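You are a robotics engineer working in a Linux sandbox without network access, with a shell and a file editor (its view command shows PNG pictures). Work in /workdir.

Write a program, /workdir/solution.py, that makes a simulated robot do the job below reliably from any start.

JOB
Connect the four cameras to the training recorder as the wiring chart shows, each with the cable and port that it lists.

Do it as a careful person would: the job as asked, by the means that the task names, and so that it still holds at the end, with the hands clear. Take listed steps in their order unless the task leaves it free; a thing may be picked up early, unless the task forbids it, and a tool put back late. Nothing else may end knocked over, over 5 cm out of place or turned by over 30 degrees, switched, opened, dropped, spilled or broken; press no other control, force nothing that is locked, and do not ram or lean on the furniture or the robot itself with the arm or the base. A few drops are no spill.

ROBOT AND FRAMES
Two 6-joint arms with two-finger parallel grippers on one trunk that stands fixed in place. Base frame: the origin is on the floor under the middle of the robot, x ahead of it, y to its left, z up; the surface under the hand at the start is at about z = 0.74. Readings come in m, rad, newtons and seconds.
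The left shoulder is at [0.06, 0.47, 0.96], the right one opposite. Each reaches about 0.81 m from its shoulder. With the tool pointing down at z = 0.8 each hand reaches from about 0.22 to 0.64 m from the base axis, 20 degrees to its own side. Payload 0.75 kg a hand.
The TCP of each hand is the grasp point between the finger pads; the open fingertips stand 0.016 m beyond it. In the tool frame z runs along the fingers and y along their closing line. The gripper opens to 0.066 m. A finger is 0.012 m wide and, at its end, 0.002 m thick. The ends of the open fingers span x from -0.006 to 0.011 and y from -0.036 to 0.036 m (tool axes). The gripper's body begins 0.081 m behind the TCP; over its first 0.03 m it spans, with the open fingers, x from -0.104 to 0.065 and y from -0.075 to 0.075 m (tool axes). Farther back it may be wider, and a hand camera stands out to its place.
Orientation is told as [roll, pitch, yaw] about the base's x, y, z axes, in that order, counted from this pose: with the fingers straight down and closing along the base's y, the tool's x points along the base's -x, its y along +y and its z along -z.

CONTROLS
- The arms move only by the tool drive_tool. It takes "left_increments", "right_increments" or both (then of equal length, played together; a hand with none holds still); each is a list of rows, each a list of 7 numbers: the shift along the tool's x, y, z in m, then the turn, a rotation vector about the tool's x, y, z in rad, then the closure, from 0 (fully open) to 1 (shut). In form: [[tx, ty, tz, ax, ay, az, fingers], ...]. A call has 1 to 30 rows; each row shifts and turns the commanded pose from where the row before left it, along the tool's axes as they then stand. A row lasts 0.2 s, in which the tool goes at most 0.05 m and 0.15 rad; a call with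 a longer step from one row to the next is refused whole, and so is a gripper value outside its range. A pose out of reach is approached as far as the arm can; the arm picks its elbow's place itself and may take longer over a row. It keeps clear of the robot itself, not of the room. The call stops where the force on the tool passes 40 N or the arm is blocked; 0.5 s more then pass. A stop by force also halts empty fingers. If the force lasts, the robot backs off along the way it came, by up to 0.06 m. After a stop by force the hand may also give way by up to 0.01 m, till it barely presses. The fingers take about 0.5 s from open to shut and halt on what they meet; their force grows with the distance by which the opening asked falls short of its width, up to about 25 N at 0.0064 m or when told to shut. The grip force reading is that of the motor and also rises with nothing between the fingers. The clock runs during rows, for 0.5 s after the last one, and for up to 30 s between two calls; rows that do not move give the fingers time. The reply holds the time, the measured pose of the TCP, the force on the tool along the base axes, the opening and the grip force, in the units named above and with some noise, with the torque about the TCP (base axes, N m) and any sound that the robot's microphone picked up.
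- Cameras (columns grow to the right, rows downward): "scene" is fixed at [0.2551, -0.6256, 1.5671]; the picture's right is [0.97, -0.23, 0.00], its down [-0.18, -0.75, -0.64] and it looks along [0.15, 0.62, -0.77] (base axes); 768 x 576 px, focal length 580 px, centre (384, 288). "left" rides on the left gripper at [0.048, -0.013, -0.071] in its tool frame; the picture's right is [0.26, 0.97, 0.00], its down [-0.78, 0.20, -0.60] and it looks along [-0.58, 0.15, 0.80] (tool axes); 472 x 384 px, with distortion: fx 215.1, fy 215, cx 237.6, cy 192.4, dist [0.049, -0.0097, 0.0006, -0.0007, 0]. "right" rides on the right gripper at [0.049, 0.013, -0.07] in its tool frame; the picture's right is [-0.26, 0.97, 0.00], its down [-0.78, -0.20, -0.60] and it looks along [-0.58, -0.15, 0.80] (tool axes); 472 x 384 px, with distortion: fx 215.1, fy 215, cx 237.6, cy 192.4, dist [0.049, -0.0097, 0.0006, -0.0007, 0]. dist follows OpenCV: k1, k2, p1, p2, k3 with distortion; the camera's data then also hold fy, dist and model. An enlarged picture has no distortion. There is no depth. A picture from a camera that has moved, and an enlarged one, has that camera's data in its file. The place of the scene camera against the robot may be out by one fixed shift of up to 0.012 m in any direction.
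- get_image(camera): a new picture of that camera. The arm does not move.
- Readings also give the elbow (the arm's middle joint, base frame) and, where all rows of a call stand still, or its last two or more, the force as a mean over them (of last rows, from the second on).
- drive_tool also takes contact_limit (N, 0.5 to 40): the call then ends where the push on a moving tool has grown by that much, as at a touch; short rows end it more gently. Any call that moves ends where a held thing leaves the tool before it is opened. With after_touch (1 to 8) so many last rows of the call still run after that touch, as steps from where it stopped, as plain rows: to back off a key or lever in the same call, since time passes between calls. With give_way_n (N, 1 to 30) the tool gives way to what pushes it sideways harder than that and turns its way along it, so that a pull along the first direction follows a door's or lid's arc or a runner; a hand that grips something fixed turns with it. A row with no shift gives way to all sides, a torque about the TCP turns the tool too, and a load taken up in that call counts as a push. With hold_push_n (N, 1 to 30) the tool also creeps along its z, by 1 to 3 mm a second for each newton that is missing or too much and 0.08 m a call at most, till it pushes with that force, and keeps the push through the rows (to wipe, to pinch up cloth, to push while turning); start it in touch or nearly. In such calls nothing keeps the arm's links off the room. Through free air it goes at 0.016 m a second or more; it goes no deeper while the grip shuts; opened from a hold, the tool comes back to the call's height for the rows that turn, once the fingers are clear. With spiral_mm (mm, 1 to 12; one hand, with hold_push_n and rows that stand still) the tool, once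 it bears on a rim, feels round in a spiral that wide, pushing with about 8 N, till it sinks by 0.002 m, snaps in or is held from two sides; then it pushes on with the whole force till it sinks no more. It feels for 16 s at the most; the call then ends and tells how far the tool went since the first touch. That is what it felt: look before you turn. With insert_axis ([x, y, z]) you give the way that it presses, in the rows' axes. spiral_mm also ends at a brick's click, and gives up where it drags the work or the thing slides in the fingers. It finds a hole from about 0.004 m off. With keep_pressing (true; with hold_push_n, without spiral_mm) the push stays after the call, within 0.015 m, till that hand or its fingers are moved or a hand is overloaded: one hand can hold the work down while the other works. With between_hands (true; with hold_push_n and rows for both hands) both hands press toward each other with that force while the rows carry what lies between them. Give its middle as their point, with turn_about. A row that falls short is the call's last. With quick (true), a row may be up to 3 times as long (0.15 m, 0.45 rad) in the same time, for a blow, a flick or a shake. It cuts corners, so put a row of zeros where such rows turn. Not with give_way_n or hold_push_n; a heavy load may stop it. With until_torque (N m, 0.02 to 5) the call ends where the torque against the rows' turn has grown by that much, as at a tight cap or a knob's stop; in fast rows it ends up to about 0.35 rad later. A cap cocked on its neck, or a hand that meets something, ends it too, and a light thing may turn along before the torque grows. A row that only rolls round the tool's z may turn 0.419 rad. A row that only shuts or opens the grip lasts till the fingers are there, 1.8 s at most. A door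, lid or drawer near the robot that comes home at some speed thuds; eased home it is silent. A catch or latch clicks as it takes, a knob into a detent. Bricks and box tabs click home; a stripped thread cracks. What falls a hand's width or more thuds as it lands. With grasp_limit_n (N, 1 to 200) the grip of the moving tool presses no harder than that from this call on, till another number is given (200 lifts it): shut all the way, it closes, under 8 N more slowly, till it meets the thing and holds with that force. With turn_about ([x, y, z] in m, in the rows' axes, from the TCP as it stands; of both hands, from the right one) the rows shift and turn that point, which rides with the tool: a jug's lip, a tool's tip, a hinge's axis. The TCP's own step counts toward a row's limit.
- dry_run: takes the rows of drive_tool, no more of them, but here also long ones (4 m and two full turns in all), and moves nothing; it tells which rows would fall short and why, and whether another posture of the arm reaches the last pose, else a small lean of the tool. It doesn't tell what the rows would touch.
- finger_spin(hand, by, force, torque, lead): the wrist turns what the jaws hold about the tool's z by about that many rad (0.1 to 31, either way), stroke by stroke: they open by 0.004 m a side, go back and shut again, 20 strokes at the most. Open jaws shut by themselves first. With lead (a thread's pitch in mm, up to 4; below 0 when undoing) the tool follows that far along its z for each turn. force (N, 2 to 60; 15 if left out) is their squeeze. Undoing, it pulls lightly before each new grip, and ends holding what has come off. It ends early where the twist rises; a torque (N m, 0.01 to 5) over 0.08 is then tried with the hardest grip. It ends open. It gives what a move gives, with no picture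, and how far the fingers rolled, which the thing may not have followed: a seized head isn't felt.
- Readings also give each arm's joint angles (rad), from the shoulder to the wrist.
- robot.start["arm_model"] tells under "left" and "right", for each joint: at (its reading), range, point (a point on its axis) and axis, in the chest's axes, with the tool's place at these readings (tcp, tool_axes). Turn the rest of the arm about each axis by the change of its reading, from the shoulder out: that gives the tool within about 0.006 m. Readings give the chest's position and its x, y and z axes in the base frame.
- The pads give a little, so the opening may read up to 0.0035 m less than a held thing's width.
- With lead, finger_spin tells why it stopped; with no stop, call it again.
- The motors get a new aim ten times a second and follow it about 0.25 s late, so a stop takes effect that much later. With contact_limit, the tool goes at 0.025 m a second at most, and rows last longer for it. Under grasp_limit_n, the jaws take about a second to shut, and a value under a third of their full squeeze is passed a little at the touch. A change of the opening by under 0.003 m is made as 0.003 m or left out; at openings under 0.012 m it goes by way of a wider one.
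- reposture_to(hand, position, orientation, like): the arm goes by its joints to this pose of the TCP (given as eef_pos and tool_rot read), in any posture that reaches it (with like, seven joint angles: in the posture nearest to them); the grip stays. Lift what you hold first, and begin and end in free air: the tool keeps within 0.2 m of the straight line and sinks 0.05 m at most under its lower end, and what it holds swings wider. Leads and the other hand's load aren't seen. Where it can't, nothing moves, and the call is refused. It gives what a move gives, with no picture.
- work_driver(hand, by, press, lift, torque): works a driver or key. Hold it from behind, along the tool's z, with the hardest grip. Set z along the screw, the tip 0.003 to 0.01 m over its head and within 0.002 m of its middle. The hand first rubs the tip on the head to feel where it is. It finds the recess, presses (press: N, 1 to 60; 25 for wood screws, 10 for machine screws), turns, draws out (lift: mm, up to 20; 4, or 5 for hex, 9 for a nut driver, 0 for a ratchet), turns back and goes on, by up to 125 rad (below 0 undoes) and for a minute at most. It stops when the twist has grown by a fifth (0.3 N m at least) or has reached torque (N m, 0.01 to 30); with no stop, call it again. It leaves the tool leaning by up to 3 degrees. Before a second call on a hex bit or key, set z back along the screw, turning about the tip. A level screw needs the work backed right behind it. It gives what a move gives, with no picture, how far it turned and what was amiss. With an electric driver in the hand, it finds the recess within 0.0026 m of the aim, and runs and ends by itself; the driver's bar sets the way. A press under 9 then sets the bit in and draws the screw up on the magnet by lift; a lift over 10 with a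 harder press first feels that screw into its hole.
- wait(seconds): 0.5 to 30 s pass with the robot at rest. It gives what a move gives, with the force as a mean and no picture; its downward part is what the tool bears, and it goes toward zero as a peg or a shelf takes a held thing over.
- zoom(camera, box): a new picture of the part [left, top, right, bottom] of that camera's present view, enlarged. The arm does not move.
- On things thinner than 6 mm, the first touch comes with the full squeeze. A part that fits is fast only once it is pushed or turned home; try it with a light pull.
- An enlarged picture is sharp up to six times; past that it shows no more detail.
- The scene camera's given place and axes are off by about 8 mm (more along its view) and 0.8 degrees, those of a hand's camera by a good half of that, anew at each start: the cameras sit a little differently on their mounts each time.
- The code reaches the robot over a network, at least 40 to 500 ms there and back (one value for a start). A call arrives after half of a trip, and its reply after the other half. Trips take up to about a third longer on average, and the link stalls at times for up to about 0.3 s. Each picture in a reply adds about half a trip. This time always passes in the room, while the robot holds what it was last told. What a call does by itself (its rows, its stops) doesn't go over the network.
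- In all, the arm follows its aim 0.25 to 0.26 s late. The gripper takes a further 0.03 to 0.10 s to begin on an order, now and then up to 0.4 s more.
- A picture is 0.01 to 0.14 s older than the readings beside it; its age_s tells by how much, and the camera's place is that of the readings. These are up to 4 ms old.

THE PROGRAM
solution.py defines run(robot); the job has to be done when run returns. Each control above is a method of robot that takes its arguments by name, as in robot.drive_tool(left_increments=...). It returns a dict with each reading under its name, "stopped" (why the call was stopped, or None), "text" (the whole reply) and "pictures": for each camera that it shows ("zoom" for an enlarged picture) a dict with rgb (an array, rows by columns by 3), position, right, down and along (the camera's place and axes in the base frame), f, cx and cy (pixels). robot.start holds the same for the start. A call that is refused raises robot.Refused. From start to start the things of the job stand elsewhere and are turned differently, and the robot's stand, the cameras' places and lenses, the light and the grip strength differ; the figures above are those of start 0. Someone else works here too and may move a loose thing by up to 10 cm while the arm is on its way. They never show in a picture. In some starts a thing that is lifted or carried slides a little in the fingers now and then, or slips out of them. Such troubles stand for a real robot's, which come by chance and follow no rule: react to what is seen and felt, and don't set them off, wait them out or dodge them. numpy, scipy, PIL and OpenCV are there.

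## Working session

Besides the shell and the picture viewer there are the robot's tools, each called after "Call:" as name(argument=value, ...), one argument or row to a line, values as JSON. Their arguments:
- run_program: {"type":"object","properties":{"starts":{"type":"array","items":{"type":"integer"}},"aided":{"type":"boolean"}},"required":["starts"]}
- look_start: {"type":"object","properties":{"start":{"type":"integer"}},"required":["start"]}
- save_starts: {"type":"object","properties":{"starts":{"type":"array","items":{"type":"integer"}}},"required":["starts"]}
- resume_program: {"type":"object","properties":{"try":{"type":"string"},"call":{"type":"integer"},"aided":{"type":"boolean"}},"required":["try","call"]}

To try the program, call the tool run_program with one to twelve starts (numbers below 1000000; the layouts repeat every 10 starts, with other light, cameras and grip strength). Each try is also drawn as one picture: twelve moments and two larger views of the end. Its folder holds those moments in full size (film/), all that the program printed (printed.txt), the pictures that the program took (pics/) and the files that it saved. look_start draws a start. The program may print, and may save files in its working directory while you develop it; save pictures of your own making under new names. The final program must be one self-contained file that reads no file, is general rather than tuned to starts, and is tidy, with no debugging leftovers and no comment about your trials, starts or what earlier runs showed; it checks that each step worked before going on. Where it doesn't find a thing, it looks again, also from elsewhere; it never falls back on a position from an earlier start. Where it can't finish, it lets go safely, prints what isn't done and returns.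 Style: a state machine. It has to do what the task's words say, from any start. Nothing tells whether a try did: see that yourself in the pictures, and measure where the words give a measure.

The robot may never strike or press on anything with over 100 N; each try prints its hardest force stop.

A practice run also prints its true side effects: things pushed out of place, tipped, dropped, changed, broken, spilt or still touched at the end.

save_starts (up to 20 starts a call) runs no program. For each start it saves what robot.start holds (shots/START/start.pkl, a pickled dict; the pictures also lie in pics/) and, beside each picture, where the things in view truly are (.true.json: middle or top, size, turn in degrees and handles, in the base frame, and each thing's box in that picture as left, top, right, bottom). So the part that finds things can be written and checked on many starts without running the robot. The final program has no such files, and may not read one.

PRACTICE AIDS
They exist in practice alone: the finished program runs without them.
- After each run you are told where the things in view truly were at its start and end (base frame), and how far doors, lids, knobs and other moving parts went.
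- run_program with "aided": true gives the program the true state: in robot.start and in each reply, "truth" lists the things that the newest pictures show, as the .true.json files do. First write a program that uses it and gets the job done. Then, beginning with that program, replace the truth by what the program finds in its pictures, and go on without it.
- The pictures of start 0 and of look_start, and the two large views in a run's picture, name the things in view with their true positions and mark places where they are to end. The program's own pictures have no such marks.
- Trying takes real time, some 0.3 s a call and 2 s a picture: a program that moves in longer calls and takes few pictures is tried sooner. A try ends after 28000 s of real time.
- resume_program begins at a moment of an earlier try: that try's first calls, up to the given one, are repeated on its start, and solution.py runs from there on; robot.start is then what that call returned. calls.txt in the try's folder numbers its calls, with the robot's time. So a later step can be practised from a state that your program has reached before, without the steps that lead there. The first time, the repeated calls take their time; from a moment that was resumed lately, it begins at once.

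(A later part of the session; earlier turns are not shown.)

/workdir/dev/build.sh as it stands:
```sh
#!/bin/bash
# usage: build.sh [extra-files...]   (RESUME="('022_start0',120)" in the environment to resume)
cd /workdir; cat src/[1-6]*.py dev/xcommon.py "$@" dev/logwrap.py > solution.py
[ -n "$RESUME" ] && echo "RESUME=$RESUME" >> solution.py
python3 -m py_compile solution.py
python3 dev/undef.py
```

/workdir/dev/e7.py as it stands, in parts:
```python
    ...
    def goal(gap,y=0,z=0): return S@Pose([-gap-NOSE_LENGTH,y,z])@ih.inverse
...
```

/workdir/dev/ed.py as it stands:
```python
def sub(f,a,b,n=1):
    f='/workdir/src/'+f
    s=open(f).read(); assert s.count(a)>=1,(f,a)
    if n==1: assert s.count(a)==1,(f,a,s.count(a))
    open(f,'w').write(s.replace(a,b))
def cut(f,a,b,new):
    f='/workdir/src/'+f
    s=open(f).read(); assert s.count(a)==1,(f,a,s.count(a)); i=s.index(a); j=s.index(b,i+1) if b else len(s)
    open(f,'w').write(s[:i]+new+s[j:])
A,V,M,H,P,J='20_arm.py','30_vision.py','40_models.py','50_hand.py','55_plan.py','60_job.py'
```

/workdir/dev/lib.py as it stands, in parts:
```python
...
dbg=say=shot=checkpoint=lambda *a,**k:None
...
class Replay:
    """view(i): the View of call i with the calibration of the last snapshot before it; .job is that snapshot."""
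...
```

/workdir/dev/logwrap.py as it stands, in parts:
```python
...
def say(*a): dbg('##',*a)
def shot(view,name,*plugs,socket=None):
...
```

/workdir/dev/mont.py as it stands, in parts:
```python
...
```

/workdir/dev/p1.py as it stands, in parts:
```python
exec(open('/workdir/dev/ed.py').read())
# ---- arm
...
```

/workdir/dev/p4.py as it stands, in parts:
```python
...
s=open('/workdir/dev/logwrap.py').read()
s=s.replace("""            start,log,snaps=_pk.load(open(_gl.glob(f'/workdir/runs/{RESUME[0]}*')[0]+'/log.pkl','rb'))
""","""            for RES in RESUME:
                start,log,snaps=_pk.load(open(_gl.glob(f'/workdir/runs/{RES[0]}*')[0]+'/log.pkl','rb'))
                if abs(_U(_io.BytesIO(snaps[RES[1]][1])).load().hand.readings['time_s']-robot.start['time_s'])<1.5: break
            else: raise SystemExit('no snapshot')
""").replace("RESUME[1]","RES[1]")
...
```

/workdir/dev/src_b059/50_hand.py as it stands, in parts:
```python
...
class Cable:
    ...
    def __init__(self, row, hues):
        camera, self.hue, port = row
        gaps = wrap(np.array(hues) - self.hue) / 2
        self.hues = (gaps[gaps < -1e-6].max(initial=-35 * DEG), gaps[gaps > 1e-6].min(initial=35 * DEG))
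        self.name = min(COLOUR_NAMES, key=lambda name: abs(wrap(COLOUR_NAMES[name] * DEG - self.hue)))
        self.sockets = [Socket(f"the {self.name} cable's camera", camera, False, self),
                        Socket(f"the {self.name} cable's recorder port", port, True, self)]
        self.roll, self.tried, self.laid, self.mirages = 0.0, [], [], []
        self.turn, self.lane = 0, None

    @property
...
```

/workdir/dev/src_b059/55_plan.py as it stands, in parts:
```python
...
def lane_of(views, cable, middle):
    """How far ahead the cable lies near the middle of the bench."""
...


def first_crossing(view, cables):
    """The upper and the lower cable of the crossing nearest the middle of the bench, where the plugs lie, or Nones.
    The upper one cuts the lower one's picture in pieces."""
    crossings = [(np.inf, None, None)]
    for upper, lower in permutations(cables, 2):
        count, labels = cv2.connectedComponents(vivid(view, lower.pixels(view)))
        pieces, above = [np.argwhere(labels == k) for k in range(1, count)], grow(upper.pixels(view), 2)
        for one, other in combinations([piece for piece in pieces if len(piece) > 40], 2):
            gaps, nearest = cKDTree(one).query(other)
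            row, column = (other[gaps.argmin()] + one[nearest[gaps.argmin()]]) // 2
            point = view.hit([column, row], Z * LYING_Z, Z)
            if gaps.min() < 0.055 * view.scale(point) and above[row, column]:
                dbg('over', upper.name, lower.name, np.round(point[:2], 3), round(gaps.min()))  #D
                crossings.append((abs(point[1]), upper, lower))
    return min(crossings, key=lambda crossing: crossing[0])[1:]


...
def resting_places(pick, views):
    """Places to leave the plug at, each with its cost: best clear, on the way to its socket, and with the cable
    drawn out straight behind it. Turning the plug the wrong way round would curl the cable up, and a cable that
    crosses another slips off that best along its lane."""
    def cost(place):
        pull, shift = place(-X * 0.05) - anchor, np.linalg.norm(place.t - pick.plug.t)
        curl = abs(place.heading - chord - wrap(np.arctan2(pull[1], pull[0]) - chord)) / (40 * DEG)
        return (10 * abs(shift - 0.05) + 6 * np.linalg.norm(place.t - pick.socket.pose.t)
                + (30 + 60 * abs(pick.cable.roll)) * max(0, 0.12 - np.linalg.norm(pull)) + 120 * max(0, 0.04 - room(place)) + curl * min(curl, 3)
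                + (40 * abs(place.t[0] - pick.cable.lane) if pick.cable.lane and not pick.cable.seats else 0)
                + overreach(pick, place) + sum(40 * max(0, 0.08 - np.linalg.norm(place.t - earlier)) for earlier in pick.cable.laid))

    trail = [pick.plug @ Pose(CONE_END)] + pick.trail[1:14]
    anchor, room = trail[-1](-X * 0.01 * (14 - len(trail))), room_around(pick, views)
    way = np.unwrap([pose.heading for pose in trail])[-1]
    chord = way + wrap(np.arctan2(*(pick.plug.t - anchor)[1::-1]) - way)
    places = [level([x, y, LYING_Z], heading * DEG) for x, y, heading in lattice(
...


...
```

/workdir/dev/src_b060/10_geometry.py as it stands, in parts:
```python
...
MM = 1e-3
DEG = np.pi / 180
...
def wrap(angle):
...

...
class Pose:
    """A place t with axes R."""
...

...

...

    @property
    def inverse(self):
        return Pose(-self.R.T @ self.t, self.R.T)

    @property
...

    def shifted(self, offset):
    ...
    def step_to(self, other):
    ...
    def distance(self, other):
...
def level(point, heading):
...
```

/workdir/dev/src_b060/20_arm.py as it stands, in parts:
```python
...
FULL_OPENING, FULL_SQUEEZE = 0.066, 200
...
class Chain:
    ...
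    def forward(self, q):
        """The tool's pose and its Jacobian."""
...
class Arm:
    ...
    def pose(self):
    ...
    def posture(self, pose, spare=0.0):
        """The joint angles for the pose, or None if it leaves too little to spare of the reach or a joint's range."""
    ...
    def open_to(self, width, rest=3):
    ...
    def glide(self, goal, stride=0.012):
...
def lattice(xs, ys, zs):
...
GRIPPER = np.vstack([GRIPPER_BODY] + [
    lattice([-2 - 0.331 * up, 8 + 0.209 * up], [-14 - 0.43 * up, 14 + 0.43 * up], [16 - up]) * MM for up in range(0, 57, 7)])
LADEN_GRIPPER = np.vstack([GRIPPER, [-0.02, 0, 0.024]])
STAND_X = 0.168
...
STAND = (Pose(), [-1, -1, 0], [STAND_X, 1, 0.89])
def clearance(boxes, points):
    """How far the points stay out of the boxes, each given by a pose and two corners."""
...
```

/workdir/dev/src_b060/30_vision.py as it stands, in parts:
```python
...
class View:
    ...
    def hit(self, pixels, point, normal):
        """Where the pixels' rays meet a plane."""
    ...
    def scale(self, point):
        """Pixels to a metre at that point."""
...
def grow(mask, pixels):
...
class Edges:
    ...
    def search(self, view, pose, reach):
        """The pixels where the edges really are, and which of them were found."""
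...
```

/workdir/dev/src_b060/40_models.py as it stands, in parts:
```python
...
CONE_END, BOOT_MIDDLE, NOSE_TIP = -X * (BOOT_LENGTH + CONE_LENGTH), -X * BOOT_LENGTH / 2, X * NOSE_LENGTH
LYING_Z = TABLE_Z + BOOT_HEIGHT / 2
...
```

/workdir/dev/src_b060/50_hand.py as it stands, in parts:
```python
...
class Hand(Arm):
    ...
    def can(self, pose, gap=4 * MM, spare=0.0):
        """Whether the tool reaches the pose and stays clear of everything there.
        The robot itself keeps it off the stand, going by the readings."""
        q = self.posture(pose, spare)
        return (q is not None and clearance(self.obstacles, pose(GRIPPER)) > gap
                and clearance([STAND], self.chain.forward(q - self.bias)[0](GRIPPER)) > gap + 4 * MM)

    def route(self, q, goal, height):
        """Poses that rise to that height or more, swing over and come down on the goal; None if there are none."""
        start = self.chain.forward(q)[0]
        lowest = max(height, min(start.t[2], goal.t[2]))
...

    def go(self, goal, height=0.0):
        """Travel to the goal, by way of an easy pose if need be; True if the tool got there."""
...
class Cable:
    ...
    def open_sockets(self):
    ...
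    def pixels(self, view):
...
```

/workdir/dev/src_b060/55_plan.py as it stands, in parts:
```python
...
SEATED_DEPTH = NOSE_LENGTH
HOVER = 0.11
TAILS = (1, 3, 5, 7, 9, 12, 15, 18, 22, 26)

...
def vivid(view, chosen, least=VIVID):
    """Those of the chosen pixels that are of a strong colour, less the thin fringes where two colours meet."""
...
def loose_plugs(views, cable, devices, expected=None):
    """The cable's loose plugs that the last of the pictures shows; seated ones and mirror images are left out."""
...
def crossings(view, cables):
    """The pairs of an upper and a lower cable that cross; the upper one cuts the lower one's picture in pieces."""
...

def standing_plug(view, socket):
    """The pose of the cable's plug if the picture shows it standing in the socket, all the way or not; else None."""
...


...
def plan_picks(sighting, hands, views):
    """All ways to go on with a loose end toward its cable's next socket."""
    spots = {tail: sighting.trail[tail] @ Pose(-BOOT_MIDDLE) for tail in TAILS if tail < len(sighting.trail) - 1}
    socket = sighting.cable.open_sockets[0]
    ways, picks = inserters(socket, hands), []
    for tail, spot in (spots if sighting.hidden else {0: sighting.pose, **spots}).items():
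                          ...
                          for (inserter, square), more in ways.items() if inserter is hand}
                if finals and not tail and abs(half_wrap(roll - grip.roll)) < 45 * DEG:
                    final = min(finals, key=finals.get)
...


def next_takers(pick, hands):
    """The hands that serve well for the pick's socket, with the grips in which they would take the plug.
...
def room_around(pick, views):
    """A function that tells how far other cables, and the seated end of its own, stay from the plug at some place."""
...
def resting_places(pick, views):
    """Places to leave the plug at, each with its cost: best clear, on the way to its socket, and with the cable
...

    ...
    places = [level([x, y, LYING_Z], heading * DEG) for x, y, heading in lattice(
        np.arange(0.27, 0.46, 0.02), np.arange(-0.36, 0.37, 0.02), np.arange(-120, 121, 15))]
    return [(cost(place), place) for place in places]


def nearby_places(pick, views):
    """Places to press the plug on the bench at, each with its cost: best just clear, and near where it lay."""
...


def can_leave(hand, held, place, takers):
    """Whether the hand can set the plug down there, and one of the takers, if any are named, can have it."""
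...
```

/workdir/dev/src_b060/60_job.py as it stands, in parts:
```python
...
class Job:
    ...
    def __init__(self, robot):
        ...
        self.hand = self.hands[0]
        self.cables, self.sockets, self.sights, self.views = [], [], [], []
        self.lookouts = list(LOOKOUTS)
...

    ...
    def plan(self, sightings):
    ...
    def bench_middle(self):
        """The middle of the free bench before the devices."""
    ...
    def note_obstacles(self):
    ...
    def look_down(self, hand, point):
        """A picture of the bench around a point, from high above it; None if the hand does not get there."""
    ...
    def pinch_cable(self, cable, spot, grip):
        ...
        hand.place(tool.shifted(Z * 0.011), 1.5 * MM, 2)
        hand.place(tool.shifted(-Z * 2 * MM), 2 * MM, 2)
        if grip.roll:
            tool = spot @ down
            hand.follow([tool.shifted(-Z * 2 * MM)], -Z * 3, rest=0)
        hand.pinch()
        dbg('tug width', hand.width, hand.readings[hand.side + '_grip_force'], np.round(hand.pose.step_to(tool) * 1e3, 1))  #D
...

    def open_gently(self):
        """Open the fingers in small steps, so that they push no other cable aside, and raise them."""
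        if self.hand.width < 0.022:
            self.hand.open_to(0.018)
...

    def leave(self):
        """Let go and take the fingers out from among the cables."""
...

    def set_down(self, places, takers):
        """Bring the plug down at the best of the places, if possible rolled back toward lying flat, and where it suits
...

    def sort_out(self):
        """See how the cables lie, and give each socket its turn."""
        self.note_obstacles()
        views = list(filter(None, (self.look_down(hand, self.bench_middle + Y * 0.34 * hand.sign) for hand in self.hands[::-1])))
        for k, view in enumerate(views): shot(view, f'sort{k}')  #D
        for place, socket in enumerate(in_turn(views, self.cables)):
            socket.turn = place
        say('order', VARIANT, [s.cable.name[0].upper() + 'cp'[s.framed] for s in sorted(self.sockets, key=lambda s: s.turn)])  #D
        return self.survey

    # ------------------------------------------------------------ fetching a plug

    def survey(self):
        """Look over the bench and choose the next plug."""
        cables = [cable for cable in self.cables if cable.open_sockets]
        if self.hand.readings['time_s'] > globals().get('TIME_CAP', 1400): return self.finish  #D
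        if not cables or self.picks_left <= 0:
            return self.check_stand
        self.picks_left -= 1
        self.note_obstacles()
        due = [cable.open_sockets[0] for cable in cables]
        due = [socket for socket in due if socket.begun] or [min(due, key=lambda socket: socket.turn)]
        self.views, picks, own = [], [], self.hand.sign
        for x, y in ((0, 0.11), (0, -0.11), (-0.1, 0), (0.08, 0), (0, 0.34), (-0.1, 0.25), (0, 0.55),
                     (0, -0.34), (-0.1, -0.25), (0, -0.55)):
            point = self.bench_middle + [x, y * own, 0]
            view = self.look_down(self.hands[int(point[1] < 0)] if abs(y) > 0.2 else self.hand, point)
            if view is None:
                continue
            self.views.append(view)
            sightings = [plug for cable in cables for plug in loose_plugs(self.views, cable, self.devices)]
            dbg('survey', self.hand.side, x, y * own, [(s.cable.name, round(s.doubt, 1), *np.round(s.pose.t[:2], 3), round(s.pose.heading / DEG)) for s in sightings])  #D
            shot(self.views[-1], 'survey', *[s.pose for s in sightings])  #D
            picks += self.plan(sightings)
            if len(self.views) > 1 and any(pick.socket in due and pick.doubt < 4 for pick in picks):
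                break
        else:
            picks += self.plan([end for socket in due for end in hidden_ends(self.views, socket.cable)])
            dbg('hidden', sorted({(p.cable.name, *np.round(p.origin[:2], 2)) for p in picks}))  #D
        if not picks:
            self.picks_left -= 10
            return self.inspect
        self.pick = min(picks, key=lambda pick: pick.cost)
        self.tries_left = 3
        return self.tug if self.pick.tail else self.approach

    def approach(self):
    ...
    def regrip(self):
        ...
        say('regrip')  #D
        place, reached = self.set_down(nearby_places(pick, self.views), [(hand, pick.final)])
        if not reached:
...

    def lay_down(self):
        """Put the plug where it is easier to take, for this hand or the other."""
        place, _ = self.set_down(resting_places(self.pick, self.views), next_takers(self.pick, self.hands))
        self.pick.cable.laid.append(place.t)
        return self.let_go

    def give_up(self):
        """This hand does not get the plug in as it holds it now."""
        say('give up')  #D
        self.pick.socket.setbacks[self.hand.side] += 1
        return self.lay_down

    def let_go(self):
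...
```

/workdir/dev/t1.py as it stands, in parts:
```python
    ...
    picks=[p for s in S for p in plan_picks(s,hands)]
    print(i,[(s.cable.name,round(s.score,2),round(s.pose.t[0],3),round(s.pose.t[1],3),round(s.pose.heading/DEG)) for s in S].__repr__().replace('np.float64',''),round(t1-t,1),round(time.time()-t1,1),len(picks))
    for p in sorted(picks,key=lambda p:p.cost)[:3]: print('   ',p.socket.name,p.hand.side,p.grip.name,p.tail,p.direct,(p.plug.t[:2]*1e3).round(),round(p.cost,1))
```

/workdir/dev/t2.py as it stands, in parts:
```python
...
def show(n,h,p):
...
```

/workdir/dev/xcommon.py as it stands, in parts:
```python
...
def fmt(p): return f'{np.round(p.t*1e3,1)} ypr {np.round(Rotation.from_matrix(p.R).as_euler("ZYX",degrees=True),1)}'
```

View /tmp/m.png

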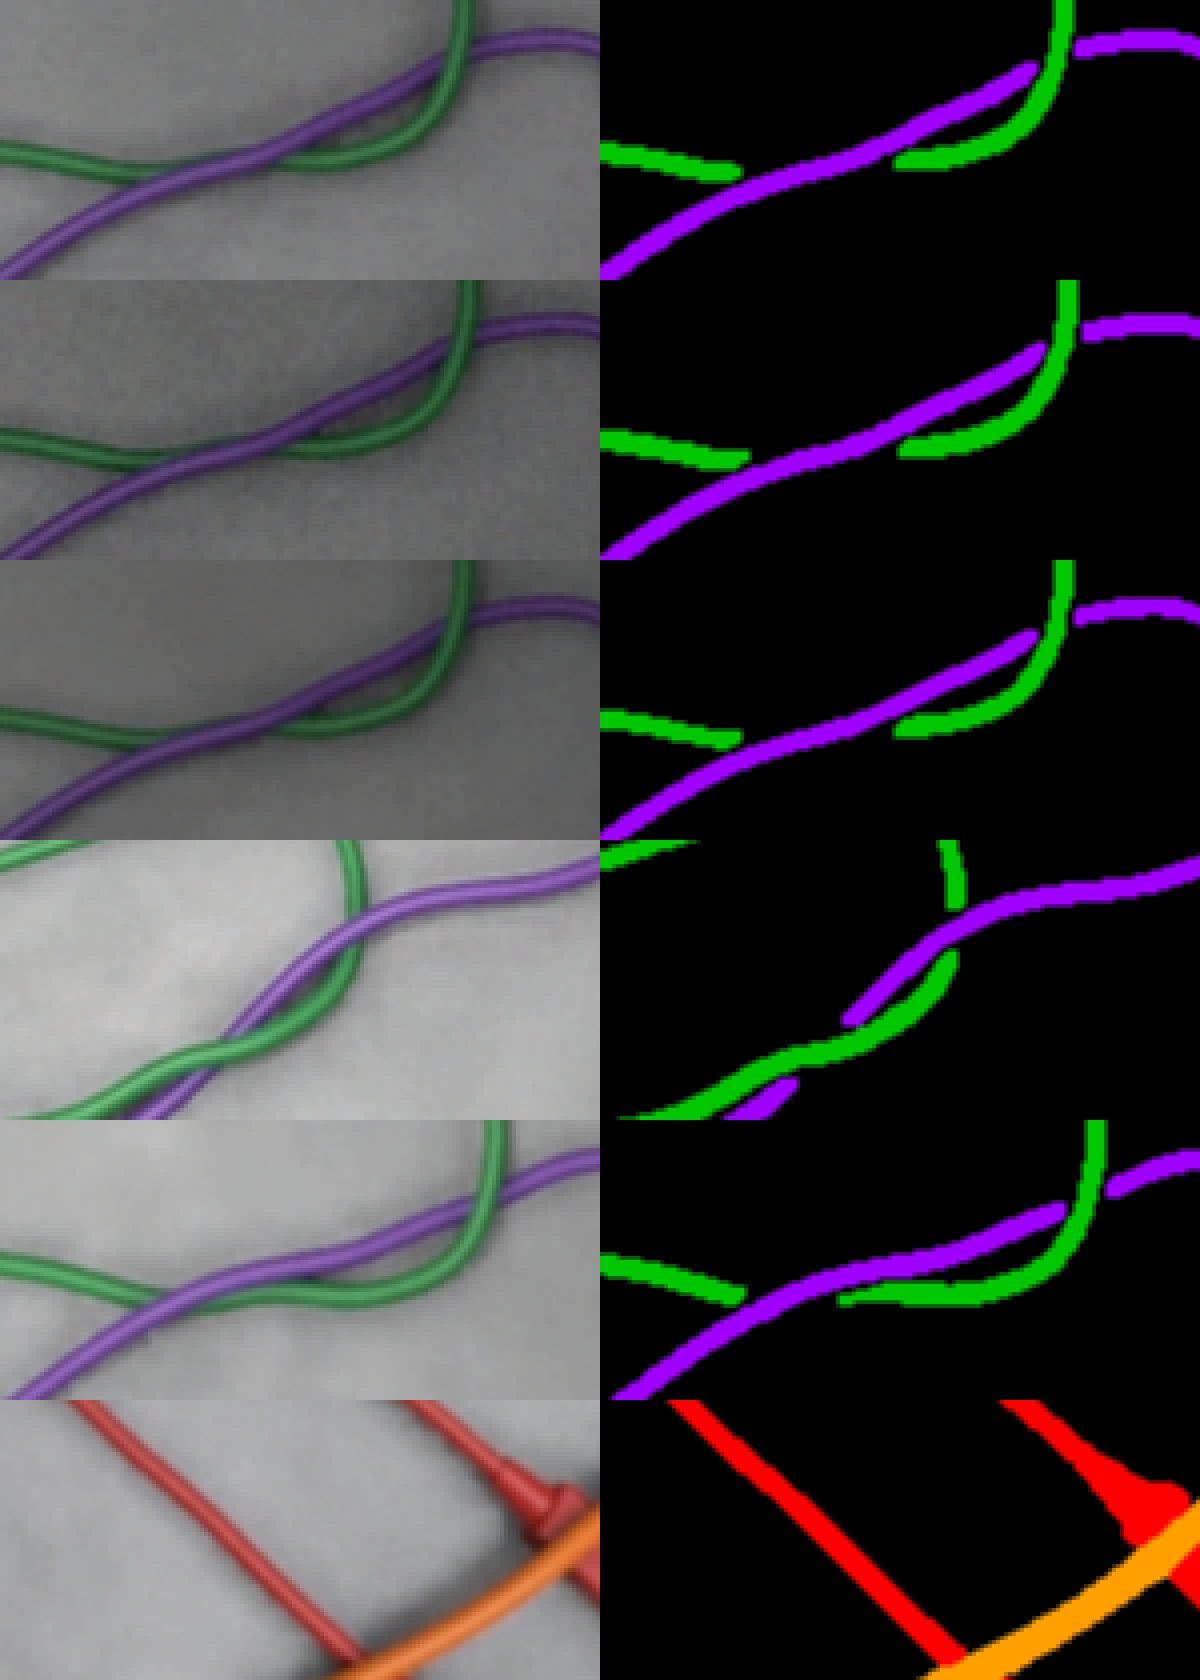

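```bash
cd /workdir && cp dev/src_b059/*.py src/ && python3 - <<'E'
exec(open('/workdir/dev/ed.py').read())
# ---- crossings, hooks, turns
cut(P,'def first_crossing(','def standing_plug(','''def crossings(views, cables):
    """Where one cable passes over another, by (upper, lower); the upper one cuts the lower one's picture in pieces."""
    found = []
    for view, (upper, lower) in product(views, permutations(cables, 2)):
        count, labels = cv2.connectedComponents(vivid(view, lower.pixels(view)))
        above, beside = (grow(upper.pixels(view), pixels) for pixels in (2, 5))
        ends = [np.argwhere(beside & (labels == k)) for k in range(1, count) if np.sum(labels == k) > 40]
        for one, other in combinations(filter(len, ends), 2):
            gaps, nearest = cKDTree(one).query(other)
            row, column = (other[gaps.argmin()] + one[nearest[gaps.argmin()]]) // 2
            point = view.hit([column, row], Z * LYING_Z, Z)
            if gaps.min() < 0.055 * view.scale(point) and above[row, column]:
                dbg('over', upper.name, lower.name, np.round(point[:2], 3), round(gaps.min()))  #D
                found.append(((upper, lower), point))
    return dict(sorted(found, key=lambda crossing: -abs(crossing[1][1])))


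class Hook:
    """Two cables that are hooked into each other at a point. They come apart when the plug of the leg that lies on top
    is carried across the other's nearest leg. Bearings about the point count from that leg, the way the plug has to go."""

    def __init__(self, upper, lower, point):
        self.cables, self.point, self.way, self.moves_left = (upper, lower), point, 0, 6

    def heading(self, place):
        return np.arctan2(*(place - self.point)[1::-1])

    def ends(self, sightings):
        """The two plugs that have to change places; None if they do not show."""
        pairs = list(product(*([end for end in sightings if end.cable is cable and end.doubt < 4] for cable in self.cables)))
        if pairs and not self.way:
            angle, ends = min(((wrap(self.heading(lower.pose.t) - self.heading(upper.pose.t)), (upper, lower))
                               for upper, lower in pairs), key=lambda pair: abs(pair[0]))
            self.way = np.copysign(1, angle)
            for end in ends:
                end.cable.laid = [end.pose.t]
        return min(pairs, key=lambda ends: sum(np.linalg.norm(end.pose.t - end.cable.laid[-1]) for end in ends), default=None)

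    def next_move(self, upper, lower, farthest):
        """The plug to move next and where to, or None once they are apart. Where the stand leaves no room
        beyond the lower leg, that is shifted first, and before it the upper one if that is in its way."""
        def bearing(place):
            return self.way * wrap(self.heading(place) - self.heading(lower.pose.t))

        def swung(end, angle):
            reach = np.linalg.norm(end.pose.t - self.point) + 0.01
            return level(self.point, self.heading(lower.pose.t) + self.way * angle) @ Pose(X * reach)

        gap = 0.022 / min(np.linalg.norm(end.pose.t - self.point) for end in (upper, lower))
        now, wish = bearing(upper.pose.t), np.clip(bearing(lower.mate.t) / 2 if lower.mate else 0, gap, 2 * gap)
        best = max((angle for angle in np.linspace(wish, now, 40) if NEAREST_PLACE < swung(upper, angle).t[0] < farthest), default=now)
        dbg('hook', [c.name for c in self.cables], np.round(upper.pose.t[:2], 3), np.round(lower.pose.t[:2], 3), 'gap now wish best', np.round(np.array([gap, now, wish, best]) / DEG, 1))  #D
        if now > gap / 2:
            return None
        if best > 0.9 * gap:
            return upper, swung(upper, best)
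        if best - now > 2.2 * gap:
            return lower, swung(lower, now + gap)
        return upper, swung(upper, best - 3.2 * gap)


''')
sub(P,"HOVER = 0.11\n","HOVER, NEAREST_PLACE = 0.11, 0.27\n")
sub(P,"np.arange(0.27, 0.46, 0.02)","np.arange(NEAREST_PLACE, 0.46, 0.02)")
sub(P,"""Turning the plug the wrong way round would curl the cable up, and a cable that
    crosses another slips off that best along its lane.\"\"\"""","""Turning the plug the wrong way round would curl the cable up, and turning
    a hidden end far would wind the rest of it round the fingers.\"\"\"""")
sub(P,"""                + (40 * abs(place.t[0] - pick.cable.lane) if pick.cable.lane and not pick.cable.seats else 0)
""","""                + pick.sighting.hidden * 8 * max(0, abs(wrap(place.heading - pick.plug.heading)) - 60 * DEG)
""")
cut(P,'def nearby_places(','def can_leave(','''def nearby_places(pick, views, goal):
    """Places to put the plug down at, each with its cost: best just clear, and near the goal."""
    room, shifts = room_around(pick, views), np.arange(-0.15, 0.151, 0.015)
    places = [(20 * np.hypot(x, y) + abs(angle) / 40, level(np.r_[goal.t[:2] + [x, y], LYING_Z], goal.heading + angle * DEG))
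              for x, y, angle in lattice(shifts, shifts, np.arange(-90, 91, 15))]
    return [(cost + 400 * max(0, 0.018 - room(place)), place) for cost, place in places]


''')
sub(P,"if finals and not tail and abs(","if finals and not tail and not sighting.cable.goal and abs(")
sub(P,"""    spots = {tail: sighting.trail[tail] @ Pose(-BOOT_MIDDLE) for tail in TAILS if tail < len(sighting.trail) - 1}
""","""    spots = {tail: sighting.trail[tail] @ Pose(-BOOT_MIDDLE) for tail in TAILS if tail < len(sighting.trail) - 1
             and clearance([box for box in hands[0].obstacles if box is not STAND], sighting.trail[tail].t[None]) > 0.025}
""")
sub(H,"        self.turn, self.lane = 0, None\n","        self.turn, self.goal = 0, None\n")
# ---- the stand
sub(A,"LADEN_GRIPPER =","OPEN_TIPS = lattice([-2, 8], [-36, 36], [16]) * MM\nLADEN_GRIPPER =")
cut(H,'        """Whether the tool reaches the pose and stays clear','    def route(','''        """Whether the tool reaches the pose and stays clear of everything there.
        The robot itself keeps it off the stand, going by the readings and by wide open fingers."""
        q = self.posture(pose, spare)
        if q is None or clearance(self.obstacles, pose(GRIPPER)) <= gap:
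            return False
        read = self.chain.forward(q - self.bias)[0]
        return clearance([STAND], read(GRIPPER)) > gap + 4 * MM and clearance([STAND], read(OPEN_TIPS)) > 0.012 + spare / 2

''')
# ---- states
cut(J,'    def sort_out(self):','    # ------------------------------------------------------------ fetching','''    def sort_out(self):
        """See how the cables lie, and set their turns. The near ones come first, as the others might sweep them over
        the bench's front edge; but one that lies under another waits for it, or its plug would be carried round that."""
        self.note_obstacles()
        views = list(filter(None, (self.look_down(hand, self.bench_middle + Y * 0.34 * hand.sign) for hand in self.hands[::-1])))
        for k, view in enumerate(views): shot(view, f'sort{k}')  #D
        over, lanes = crossings(views, self.cables), {cable: lane_of(views, cable, self.bench_middle) for cable in self.cables}
        middle = np.median(list(lanes.values()))
        for (upper, lower), point in over.items():
            other = over.get((lower, upper))
            if other is not None and abs(point[1]) < abs(other[1]):
                self.hooks.append(Hook(upper, lower, (point + other) / 2))
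            elif lanes[upper] > lanes[lower]:
                lanes[upper], lanes[lower] = middle, middle + MM
        for place, cable in enumerate(sorted(self.cables, key=lanes.get)):
            cable.turn = place
        say('order', [cable.name for cable in sorted(self.cables, key=lanes.get)], [[c.name for c in h.cables] for h in self.hooks])  #D
        return self.survey

    def unhook(self):
        """Move the plugs of two cables that are hooked into each other, one at a time, until they are apart."""
        hook, self.views, sightings = self.hooks[0], [], []
        hook.moves_left -= 1
        for y in (0.11 * self.hand.sign, -0.11 * self.hand.sign):
            view = self.look_down(self.hand, self.bench_middle + Y * y)
            if view:
                self.views.append(view)
                sightings += [plug for cable in hook.cables for plug in loose_plugs(self.views, cable, self.devices)]
                dbg('survey', self.hand.side, y, [(s.cable.name, round(s.doubt, 1), *np.round(s.pose.t[:2], 3), round(s.pose.heading / DEG)) for s in sightings])  #D
        ends = hook.ends(sightings)
        move = ends and hook.moves_left > 0 and hook.next_move(*ends, self.bench_middle[0] + 0.11)
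        if move:
            move[0].cable.goal = move[1]
            dbg('goal', move[0].cable.name, fmt(move[1]))  #D
        picks = self.plan(move[:1]) if move else []
        if picks:
            return self.begin(picks)
        for cable in self.hooks.pop(0).cables:
            cable.goal, cable.laid, cable.tried, cable.sockets[0].begun = None, [], [], False
        return self.survey

''')
sub(J,"self.cables, self.sockets, self.sights, self.views = [], [], [], []","self.cables, self.sockets, self.sights, self.views, self.hooks = [], [], [], [], []")
sub(J,"""        self.picks_left -= 1
        self.note_obstacles()
        due =""","""        if self.hooks:
            return self.unhook
        self.picks_left -= 1
        self.note_obstacles()
        due =""")
sub(J,"""        self.pick = min(picks, key=lambda pick: pick.cost)
        self.tries_left = 3
        return self.tug if self.pick.tail else self.approach
""","""        return self.begin(picks)
""")
sub(J,"""    @property
    def devices(self):""","""    def begin(self, picks):
        \"\"\"The state that begins the best of the picks.\"\"\"
        self.pick, self.tries_left = min(picks, key=lambda pick: pick.cost), 3
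        return self.tug if self.pick.tail else self.approach

    @property
    def devices(self):""")
sub(J,"nearby_places(pick, self.views), [(hand","nearby_places(pick, self.views, pick.plug), [(hand")
cut(J,'    def lay_down(self):','    def give_up(','''    def lay_down(self):
        """Put the plug where it is wanted, or where it is easier to take for this hand or the other."""
        pick, cable = self.pick, self.pick.cable
        if cable.goal:
            place, _ = self.set_down(nearby_places(pick, self.views, cable.goal), [])
        else:
            place, _ = self.set_down(resting_places(pick, self.views), next_takers(pick, self.hands))
        cable.laid.append(place.t)
        cable.roll *= not pick.tail
        return self.let_go

''')
# ---- safety
cut(J,'        if self.hand.width < 0.022:','    def leave(','''        width = self.hand.width
        if self.hand.closure > 1 - 0.022 / FULL_OPENING:
            self.hand.open_to(max(0.018, width + 4 * MM))
            self.hand.open_to(max(0.024, width + 8 * MM))
        self.hand.glide(self.hand.pose.shifted(Z * 0.02))

''')
sub(J,"""        hand.place(tool.shifted(-Z * 2 * MM), 2 * MM, 2)
        if grip.roll:""","""        hand.place(tool.shifted(-Z * 2 * MM), 2 * MM, 2)
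        if hand.width > 0.024 or hand.pose.distance(tool)[0] > 8 * MM:
            dbg('tug blocked', hand.width, np.round(hand.pose.step_to(tool) * 1e3, 1))  #D
            return None
        if grip.roll:""")
E
grep -h 'tug width' runs/059*/dbg.txt runs/060*/dbg.txt | python3 -c "
import sys,re,numpy as np
for l in sys.stdin:
    w=float(l.split()[3]); v=np.array(re.findall(r'\[([^\]]*)\]',l)[-1].split(),float)
    d=np.linalg.norm(v[:3])
    if d>5 or w>0.009: print(w,round(d,1),end='; ')
"; grep -n "lane\b" src/*.py
cat > dev/cr2.py <<'E'
exec(open('/workdir/dev/lib.py').read())
for d in sorted(glob.glob('/workdir/runs/060*')+glob.glob('/workdir/runs/059*')+glob.glob('/workdir/runs/055*'),key=lambda d:d[-1]):
    R=Replay(d.split('/')[-1]); n=[n for n,t in R.lines if t.startswith('## order')]
    if not n: continue
    z=[i+1 for i,e in enumerate(R.log) if e[0]=='zoom']
    vs=[R.view(i) for i in [i for i in z if i<=n[0]][-2:]]
    print(d[-3:],[(u.name[0]+l.name[0],np.round(p[:2]*100).tolist()) for (u,l),p in crossings(vs,R.job.cables).items()])
E
python3 dev/cr2.py
```

```text
0.0083 6.0; 0.0102 1.2; 0.0067 5.5; 0.0095 3.4; 0.0098 2.6; 0.0087 12.4; 0.0036 5.1; 0.0 10.2; src/30_vision.py:35:        """Where the pixels' rays meet a plane."""
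200 [('or', [38.0, 33.0])]
180 [('or', [38.0, 34.0])]
160 [('or', [38.0, 34.0])]
211 [('pg', [31.0, -32.0]), ('gp', [29.0, -28.0])]
201 [('pg', [31.0, -31.0]), ('gp', [29.0, -28.0])]
181 [('pg', [31.0, -31.0]), ('gp', [29.0, -28.0])]
161 [('pg', [31.0, -32.0]), ('gp', [29.0, -28.0])]
202 [('gp', [34.0, -29.0])]
182 [('gp', [34.0, -29.0])]
162 [('gp', [34.0, -29.0])]
203 [('ro', [25.0, 37.0]), ('gp', [28.0, -34.0]), ('or', [30.0, 30.0]), ('pg', [27.0, -28.0])]
193 [('ro', [25.0, 37.0]), ('gp', [27.0, -34.0]), ('or', [30.0, 30.0]), ('pg', [27.0, -28.0])]
183 [('ro', [26.0, 37.0]), ('gp', [28.0, -34.0]), ('or', [30.0, 30.0]), ('pg', [27.0, -28.0])]
163 [('ro', [25.0, 37.0]), ('gp', [27.0, -34.0]), ('or', [30.0, 30.0]), ('pg', [27.0, -28.0])]
173 [('ro', [25.0, 37.0]), ('gp', [27.0, -34.0]), ('or', [30.0, 30.0]), ('pg', [27.0, -27.0])]
204 [('gp', [33.0, -37.0]), ('pg', [32.0, -31.0])]
184 [('gp', [32.0, -37.0]), ('pg', [32.0, -31.0])]
164 [('gp', [32.0, -37.0]), ('pg', [32.0, -31.0])]
205 []
185 []
165 []
206 [('or', [33.0, 16.0])]
186 [('or', [33.0, 16.0])]
166 [('or', [32.0, 16.0])]
207 []
187 []
167 []
208 []
188 []
168 []
209 [('ro', [26.0, 42.0]), ('or', [25.0, 35.0])]
219 [('ro', [27.0, 41.0]), ('or', [26.0, 35.0])]
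199 [('ro', [26.0, 41.0]), ('or', [25.0, 35.0])]
189 [('ro', [27.0, 42.0]), ('or', [25.0, 35.0])]
169 [('ro', [27.0, 41.0]), ('or', [25.0, 35.0])]
179 [('ro', [26.0, 42.0]), ('or', [25.0, 35.0])]
```

```bash
cd /workdir && python3 - <<'E'
exec(open('/workdir/dev/ed.py').read())
sub(J,"        cable.roll *= not pick.tail\n","        cable.roll = 0.0 if pick.tail else cable.roll\n")
sub(J,"""            cable.goal, cable.laid, cable.tried, cable.sockets[0].begun = None, [], [], False
""","""            cable.goal, cable.laid, cable.tried = None, [], []
            cable.open_sockets[0].begun = False
""")
E
cat > dev/cap.py <<'E'
TIME_CAP=800
import os,re
_m=re.search(r'start(\d+)',os.getcwd()); VARIANT=(int(_m[1])//1000 if _m else 0)
E
dev/build.sh dev/cap.py; cat > dev/hk.py <<'E'
exec(open('/workdir/dev/lib.py').read())
dbg=print
for run in ('060_start201','060_start203','060_start204','060_start209'):
    R=Replay(run); n=[n for n,t in R.lines if t.startswith('## order')]
    z=[i+1 for i,e in enumerate(R.log) if e[0]=='zoom']
    vs=[R.view(i) for i in [i for i in z if i<=n[0]][-2:]+[i for i in z if i>n[0]][:2]]
    job=R.job; dbg=lambda *a:None; over=crossings(vs[:2],job.cables); dbg=print
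    for c in job.cables: c.goal=None
    for (u,l),p in over.items():
        o=over.get((l,u))
        if o is not None and abs(p[1])<abs(o[1]):
            h=Hook(u,l,(p+o)/2); S=[s for k in(3,4) for c in h.cables for s in loose_plugs(vs[2:k],c,job.devices)]
            m=h.next_move(*h.ends(S),job.bench_middle[0]+.11); print(run,m[0].cable.name,fmt(m[1]))
E
python3 dev/hk.py | sed 's/np.float64//g'
```

```text
hook ['green', 'purple'] [0.3 0. ] [ 0.2 -0.1] gap now wish best [  6.9 -19.1   6.9 -17.8]
060_start201 green [396.6   9.9 745.5] ypr [72.2  0.   0. ]
hook ['orange', 'red'] [0.4 0.1] [0.3 0. ] gap now wish best [  4.7 -28.6   4.7  -0.4]
060_start203 red [393.9  51.6 745.5] ypr [-67.4   0.    0. ]
hook ['purple', 'green'] [ 0.2 -0.1] [ 0.4 -0. ] gap now wish best [  5.1 -24.8   5.1   5.1]
060_start203 purple [370.5 -72.3 745.5] ypr [68.  0.  0.]
hook ['purple', 'green'] [ 0.3 -0.1] [ 0.4 -0.1] gap now wish best [  4.9 -25.6   4.9   1.8]
060_start204 green [303.6 -28.1 745.5] ypr [93.4  0.   0. ]
hook ['orange', 'red'] [0.4 0.1] [0.2 0.1] gap now wish best [  5.2 -31.4   5.2  -8.9]
060_start209 red [341.8 145.7 745.5] ypr [-70.6   0.    0. ]
```

Call:
run_program(
  starts=[221,231,223,233,214,224,229,239],
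)

```text
start 221: the program ran to its end; ended at 835 s after 542 calls; force stops 0; side effects: none; picture: runs/061_start221/film.png
truly, at the start (base frame, m): red network cable middle [0.252, 0.33, 0.743]; red plug middle [0.213, 0.151, 0.745], turned 175.0 degrees; red plug middle [0.26, 0.146, 0.745], turned 175.0 degrees; green network cable middle [0.324, -0.177, 0.744]; green plug middle [0.292, 0.003, 0.745], turned 5.0 degrees; green plug middle [0.34, 0.008, 0.745], turned 2.0 degrees; orange network cable middle [0.307, 0.268, 0.743]; orange plug middle [0.305, 0.084, 0.745], turned -146.0 degrees; orange plug middle [0.345, 0.11, 0.745], turned -146.0 degrees; purple network cable middle [0.266, -0.307, 0.744]; purple plug middle [0.208, -0.122, 0.745], turned 12.0 degrees; purple plug middle [0.242, -0.141, 0.745], turned 23.0 degrees
truly, at the end (base frame, m): red network cable middle [0.236, 0.412, 0.747]; red plug middle [0.226, 0.206, 0.745], turned -165.0 degrees; red plug middle [0.457, 0.38, 0.772], turned -90.0 degrees; green network cable middle [0.281, 0.132, 0.752]; green plug middle [0.457, 0.245, 0.772], turned -89.0 degrees; green plug middle [0.457, 0.064, 0.772], turned -90.0 degrees; orange network cable middle [0.309, -0.058, 0.755]; orange plug middle [0.457, -0.224, 0.772], turned -91.0 degrees; orange plug middle [0.457, -0.044, 0.772], turned -89.0 degrees; purple network cable middle [0.234, -0.383, 0.747]; purple plug middle [0.228, -0.173, 0.745], turned -16.0 degrees; purple plug middle [0.457, -0.36, 0.772], turned -90.0 degrees; teal t-shirt middle [0.321, -0.736, 0.786], its own corners (two of the hem, then the upper outer ends) [[0.364, -0.638, 0.742], [0.346, -0.67, 0.741], [0.281, -0.639,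 0.771], [0.296, -0.64, 0.744]], the middle of its top edge [0.3, -0.795, 0.819], 12% lying open
Not done: the purple cable's recorder port is not connected.
Not done: the red cable's recorder port is not connected.

start 231: the program ran to its end; ended at 861 s after 539 calls; force stops 0; side effects: none; picture: runs/061_start231/film.png
truly, at the start (base frame, m): red network cable middle [0.252, 0.33, 0.743]; red plug middle [0.213, 0.151, 0.745], turned 175.0 degrees; red plug middle [0.26, 0.146, 0.745], turned 175.0 degrees; green network cable middle [0.324, -0.177, 0.744]; green plug middle [0.292, 0.003, 0.745], turned 5.0 degrees; green plug middle [0.34, 0.008, 0.745], turned 2.0 degrees; orange network cable middle [0.307, 0.268, 0.743]; orange plug middle [0.305, 0.084, 0.745], turned -146.0 degrees; orange plug middle [0.345, 0.11, 0.745], turned -146.0 degrees; purple network cable middle [0.266, -0.307, 0.744]; purple plug middle [0.208, -0.122, 0.745], turned 12.0 degrees; purple plug middle [0.242, -0.141, 0.745], turned 23.0 degrees
truly, at the end (base frame, m): red network cable middle [0.304, 0.186, 0.754]; red plug middle [0.456, -0.008, 0.773], turned -88.0 degrees; red plug middle [0.457, 0.38, 0.772], turned -90.0 degrees; green network cable middle [0.279, 0.146, 0.751]; green plug middle [0.457, 0.245, 0.772], turned -90.0 degrees; green plug middle [0.457, 0.064, 0.772], turned -90.0 degrees; orange network cable middle [0.283, -0.109, 0.752]; orange plug middle [0.457, -0.225, 0.772], turned -90.0 degrees; orange plug middle [0.457, -0.044, 0.772], turned -90.0 degrees; purple network cable middle [0.23, -0.376, 0.747]; purple plug middle [0.225, -0.164, 0.745], turned -17.0 degrees; purple plug middle [0.457,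 -0.36, 0.772], turned -90.0 degrees; teal t-shirt middle [0.321, -0.736, 0.786], its own corners (two of the hem, then the upper outer ends) [[0.364, -0.638, 0.742], [0.346, -0.67, 0.741], [0.281, -0.639, 0.771], [0.296, -0.64, 0.744]], the middle of its top edge [0.3, -0.795, 0.819], 12% lying open
Not done: the purple cable's recorder port is not connected.

start 223: the program ran to its end; ended at 827 s after 546 calls; force stops 0; side effects: none; picture: runs/061_start223/film.png
truly, at the start (base frame, m): red network cable middle [0.259, 0.229, 0.744]; red plug middle [0.221, 0.047, 0.745], turned 176.0 degrees; red plug middle [0.269, 0.046, 0.745], turned 177.0 degrees; green network cable middle [0.324, -0.207, 0.744]; green plug middle [0.359, -0.03, 0.745], turned -15.0 degrees; green plug middle [0.395, -0.035, 0.745], turned -19.0 degrees; orange network cable middle [0.335, 0.279, 0.744]; orange plug middle [0.394, 0.105, 0.745], turned -156.0 degrees; orange plug middle [0.437, 0.125, 0.745], turned -153.0 degrees; purple network cable middle [0.236, -0.256, 0.744]; purple plug middle [0.196, -0.071, 0.745], turned 8.0 degrees; purple plug middle [0.241, -0.078, 0.745], turned 7.0 degrees
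truly, at the end (base frame, m): red network cable middle [0.305, 0.186, 0.75]; green network cable middle [0.279, 0.14, 0.754]; green plug middle [0.457, 0.245, 0.772], turned -89.0 degrees; green plug middle [0.457, 0.064, 0.772], turned -90.0 degrees; orange network cable middle [0.311, -0.058, 0.755]; orange plug middle [0.457, -0.225, 0.772], turned -90.0 degrees; orange plug middle [0.457, -0.044, 0.772], turned -90.0 degrees; purple network cable middle [0.305, -0.164, 0.752]; purple plug middle [0.457, 0.028, 0.772], turned -89.0 degrees; purple plug middle [0.457, -0.36, 0.772], turned -91.0 degrees

start 233: the program ran to its end; ended at 810 s after 444 calls; force stops 0; side effects: none; picture: runs/061_start233/film.png
truly, at the start (base frame, m): red network cable middle [0.259, 0.229, 0.744]; red plug middle [0.221, 0.047, 0.745], turned 176.0 degrees; red plug middle [0.269, 0.046, 0.745], turned 177.0 degrees; green network cable middle [0.324, -0.207, 0.744]; green plug middle [0.359, -0.03, 0.745], turned -15.0 degrees; green plug middle [0.395, -0.035, 0.745], turned -19.0 degrees; orange network cable middle [0.335, 0.279, 0.744]; orange plug middle [0.394, 0.105, 0.745], turned -156.0 degrees; orange plug middle [0.437, 0.125, 0.745], turned -153.0 degrees; purple network cable middle [0.236, -0.256, 0.744]; purple plug middle [0.196, -0.071, 0.745], turned 8.0 degrees; purple plug middle [0.241, -0.078, 0.745], turned 7.0 degrees
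truly, at the end (base frame, m): red network cable middle [0.222, 0.322, 0.747]; red plug middle [0.214, 0.082, 0.745], turned -172.0 degrees; green network cable middle [0.26, 0.16, 0.751]; green plug middle [0.457, 0.245, 0.772], turned -89.0 degrees; green plug middle [0.418, 0.057, 0.745], turned -97.0 degrees; orange network cable middle [0.279, -0.12, 0.754]; orange plug middle [0.457, -0.225, 0.772], turned -90.0 degrees; orange plug middle [0.457, -0.044, 0.772], turned -90.0 degrees; purple network cable middle [0.23, -0.257, 0.747]; purple plug middle [0.253, -0.005, 0.746], turned -17.0 degrees; purple plug middle [0.457, -0.36, 0.772], turned -90.0 degrees
Not done: the purple cable's recorder port is not connected.
Not done: the green cable's recorder port is not connected.
Not done: the red cable's recorder port is not connected.

start 214: the program ran to its end; ended at 849 s after 600 calls; force stops 0; side effects: none; picture: runs/061_start214/film.png
truly, at the start (base frame, m): red network cable middle [0.334, 0.234, 0.743]; red plug middle [0.247, 0.072, 0.745], turned 160.0 degrees; red plug middle [0.292, 0.055, 0.745], turned 160.0 degrees; green network cable middle [0.375, -0.237, 0.744]; green plug middle [0.406, -0.057, 0.745], turned -16.0 degrees; green plug middle [0.454, -0.069, 0.745], turned -18.0 degrees; orange network cable middle [0.483, 0.288, 0.805]; orange plug middle [0.391, 0.163, 0.746], turned 162.0 degrees; orange plug middle [0.436, 0.148, 0.746], turned 161.0 degrees; purple network cable middle [0.281, -0.269, 0.744]; purple plug middle [0.239, -0.085, 0.745], turned 7.0 degrees; purple plug middle [0.283, -0.091, 0.745], turned 5.0 degrees
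truly, at the end (base frame, m): red network cable middle [0.304, 0.236, 0.754]; red plug middle [0.457, 0.042, 0.772], turned -90.0 degrees; red plug middle [0.457, 0.43, 0.772], turned -89.0 degrees; green network cable middle [0.308, 0.139, 0.753]; green plug middle [0.457, 0.294, 0.772], turned -88.0 degrees; green plug middle [0.457, 0.114, 0.772], turned -90.0 degrees; orange network cable middle [0.349, 0.023, 0.756]; orange plug middle [0.457, -0.174, 0.772], turned -92.0 degrees; orange plug middle [0.457, 0.007, 0.772], turned -92.0 degrees; purple network cable middle [0.303, -0.118, 0.753]; purple plug middle [0.457, 0.078, 0.772], turned -89.0 degrees; purple plug middle [0.457, -0.31, 0.772], turned -90.0 degrees; teal t-shirt middle [0.321, -0.686, 0.786], its own corners (two of the hem, then the upper outer ends) [[0.364, -0.588, 0.742], [0.345, -0.62, 0.741], [0.281, -0.59, 0.771], [0.296, -0.59, 0.744]], the middle of its top edge [0.3, -0.745, 0.819], 12% lying open

start 224: the program ran to its end; ended at 815 s after 515 calls; force stops 0; side effects: cw green cable is still touched; picture: runs/061_start224/film.png
truly, at the start (base frame, m): red network cable middle [0.334, 0.234, 0.743]; red plug middle [0.247, 0.072, 0.745], turned 160.0 degrees; red plug middle [0.292, 0.055, 0.745], turned 160.0 degrees; green network cable middle [0.375, -0.237, 0.744]; green plug middle [0.406, -0.057, 0.745], turned -16.0 degrees; green plug middle [0.454, -0.069, 0.745], turned -18.0 degrees; orange network cable middle [0.483, 0.288, 0.805]; orange plug middle [0.391, 0.163, 0.746], turned 162.0 degrees; orange plug middle [0.436, 0.148, 0.746], turned 161.0 degrees; purple network cable middle [0.281, -0.269, 0.744]; purple plug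 middle [0.239, -0.085, 0.745], turned 7.0 degrees; purple plug middle [0.283, -0.091, 0.745], turned 5.0 degrees
truly, at the end (base frame, m): red network cable middle [0.302, 0.23, 0.757]; red plug middle [0.457, 0.043, 0.772], turned -92.0 degrees; red plug middle [0.457, 0.43, 0.772], turned -89.0 degrees; green network cable middle [0.289, 0.18, 0.782]; green plug middle [0.457, 0.294, 0.772], turned -88.0 degrees; green plug middle [0.457, 0.114, 0.772], turned -90.0 degrees; orange network cable middle [0.318, 0.044, 0.75]; orange plug middle [0.457, -0.175, 0.772], turned -91.0 degrees; orange plug middle [0.314, 0.35, 0.749], turned -163.0 degrees; purple network cable middle [0.303, -0.115, 0.755]; purple plug middle [0.457, 0.078, 0.772], turned -90.0 degrees; purple plug middle [0.457, -0.31, 0.772], turned -90.0 degrees; teal t-shirt middle [0.321, -0.686, 0.786], its own corners (two of the hem, then the upper outer ends) [[0.364, -0.588, 0.742], [0.345, -0.62, 0.741], [0.281, -0.59, 0.771], [0.296, -0.59, 0.744]], the middle of its top edge [0.3, -0.745, 0.819], 12% lying open
Not done: the orange cable's recorder port is not connected.

start 229: the program ran to its end; ended at 864 s after 542 calls; force stops 1, the hardest at 40 N; side effects: none; picture: runs/061_start229/film.png
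truly, at the start (base frame, m): red network cable middle [0.222, 0.334, 0.744]; red plug middle [0.227, 0.155, 0.745], turned 173.0 degrees; green network cable middle [0.388, -0.323, 0.743]; green plug middle [0.375, -0.149, 0.745], turned 12.0 degrees; green plug middle [0.422, -0.139, 0.745], turned 12.0 degrees; orange network cable middle [0.32, 0.281, 0.744]; orange plug middle [0.38, 0.107, 0.745], turned -156.0 degrees; orange plug middle [0.422, 0.128, 0.745], turned -152.0 degrees; purple network cable middle [0.282, -0.201, 0.743]; purple plug middle [0.291, -0.017, 0.745], turned -10.0 degrees; purple plug middle [0.338, -0.026, 0.745], turned -10.0 degrees
truly, at the end (base frame, m): red network cable middle [0.222, 0.396, 0.747]; red plug middle [0.457, 0.38, 0.772], turned -90.0 degrees; green network cable middle [0.281, 0.134, 0.752]; green plug middle [0.457, 0.245, 0.772], turned -89.0 degrees; green plug middle [0.457, 0.064, 0.772], turned -90.0 degrees; orange network cable middle [0.279, -0.129, 0.753]; orange plug middle [0.457, -0.225, 0.772], turned -90.0 degrees; orange plug middle [0.457, -0.044, 0.772], turned -90.0 degrees; purple network cable middle [0.303, -0.166, 0.753]; purple plug middle [0.457, 0.028, 0.772], turned -90.0 degrees; purple plug middle [0.457, -0.359, 0.772], turned -92.0 degrees
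Not done: the red cable's recorder port is not connected.

start 239: the program ran to its end; ended at 857 s after 610 calls; force stops 3, the hardest at 58 N; side effects: none; picture: runs/061_start239/film.png
truly, at the start (base frame, m): red network cable middle [0.222, 0.334, 0.744]; red plug middle [0.184, 0.15, 0.745], turned 177.0 degrees; red plug middle [0.227, 0.155, 0.745], turned 173.0 degrees; green network cable middle [0.388, -0.323, 0.743]; green plug middle [0.375, -0.149, 0.745], turned 12.0 degrees; green plug middle [0.422, -0.139, 0.745], turned 12.0 degrees; orange network cable middle [0.32, 0.281, 0.744]; orange plug middle [0.38, 0.107, 0.745], turned -156.0 degrees; orange plug middle [0.422, 0.128, 0.745], turned -152.0 degrees; purple network cable middle [0.282, -0.201, 0.743]; purple plug middle [0.291, -0.017, 0.745], turned -10.0 degrees; purple plug middle [0.338, -0.026, 0.745], turned -10.0 degrees
truly, at the end (base frame, m): red network cable middle [0.229, 0.31, 0.668]; red plug middle [0.179, 0.29, 0.4], turned -162.0 degrees; red plug middle [0.457, 0.379, 0.772], turned -88.0 degrees; green network cable middle [0.281, 0.175, 0.752]; green plug middle [0.457, 0.245, 0.772], turned -89.0 degrees; green plug middle [0.457, 0.064, 0.772], turned -89.0 degrees; orange network cable middle [0.279, -0.124, 0.754]; orange plug middle [0.457, -0.225, 0.772], turned -91.0 degrees; orange plug middle [0.456, -0.043, 0.772], turned -92.0 degrees; purple network cable middle [0.304, -0.167, 0.752]; purple plug middle [0.457, 0.028, 0.772], turned -90.0 degrees; purple plug middle [0.457, -0.36, 0.772], turned -90.0 degrees
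Not done: the red cable's recorder port is not connected.
```

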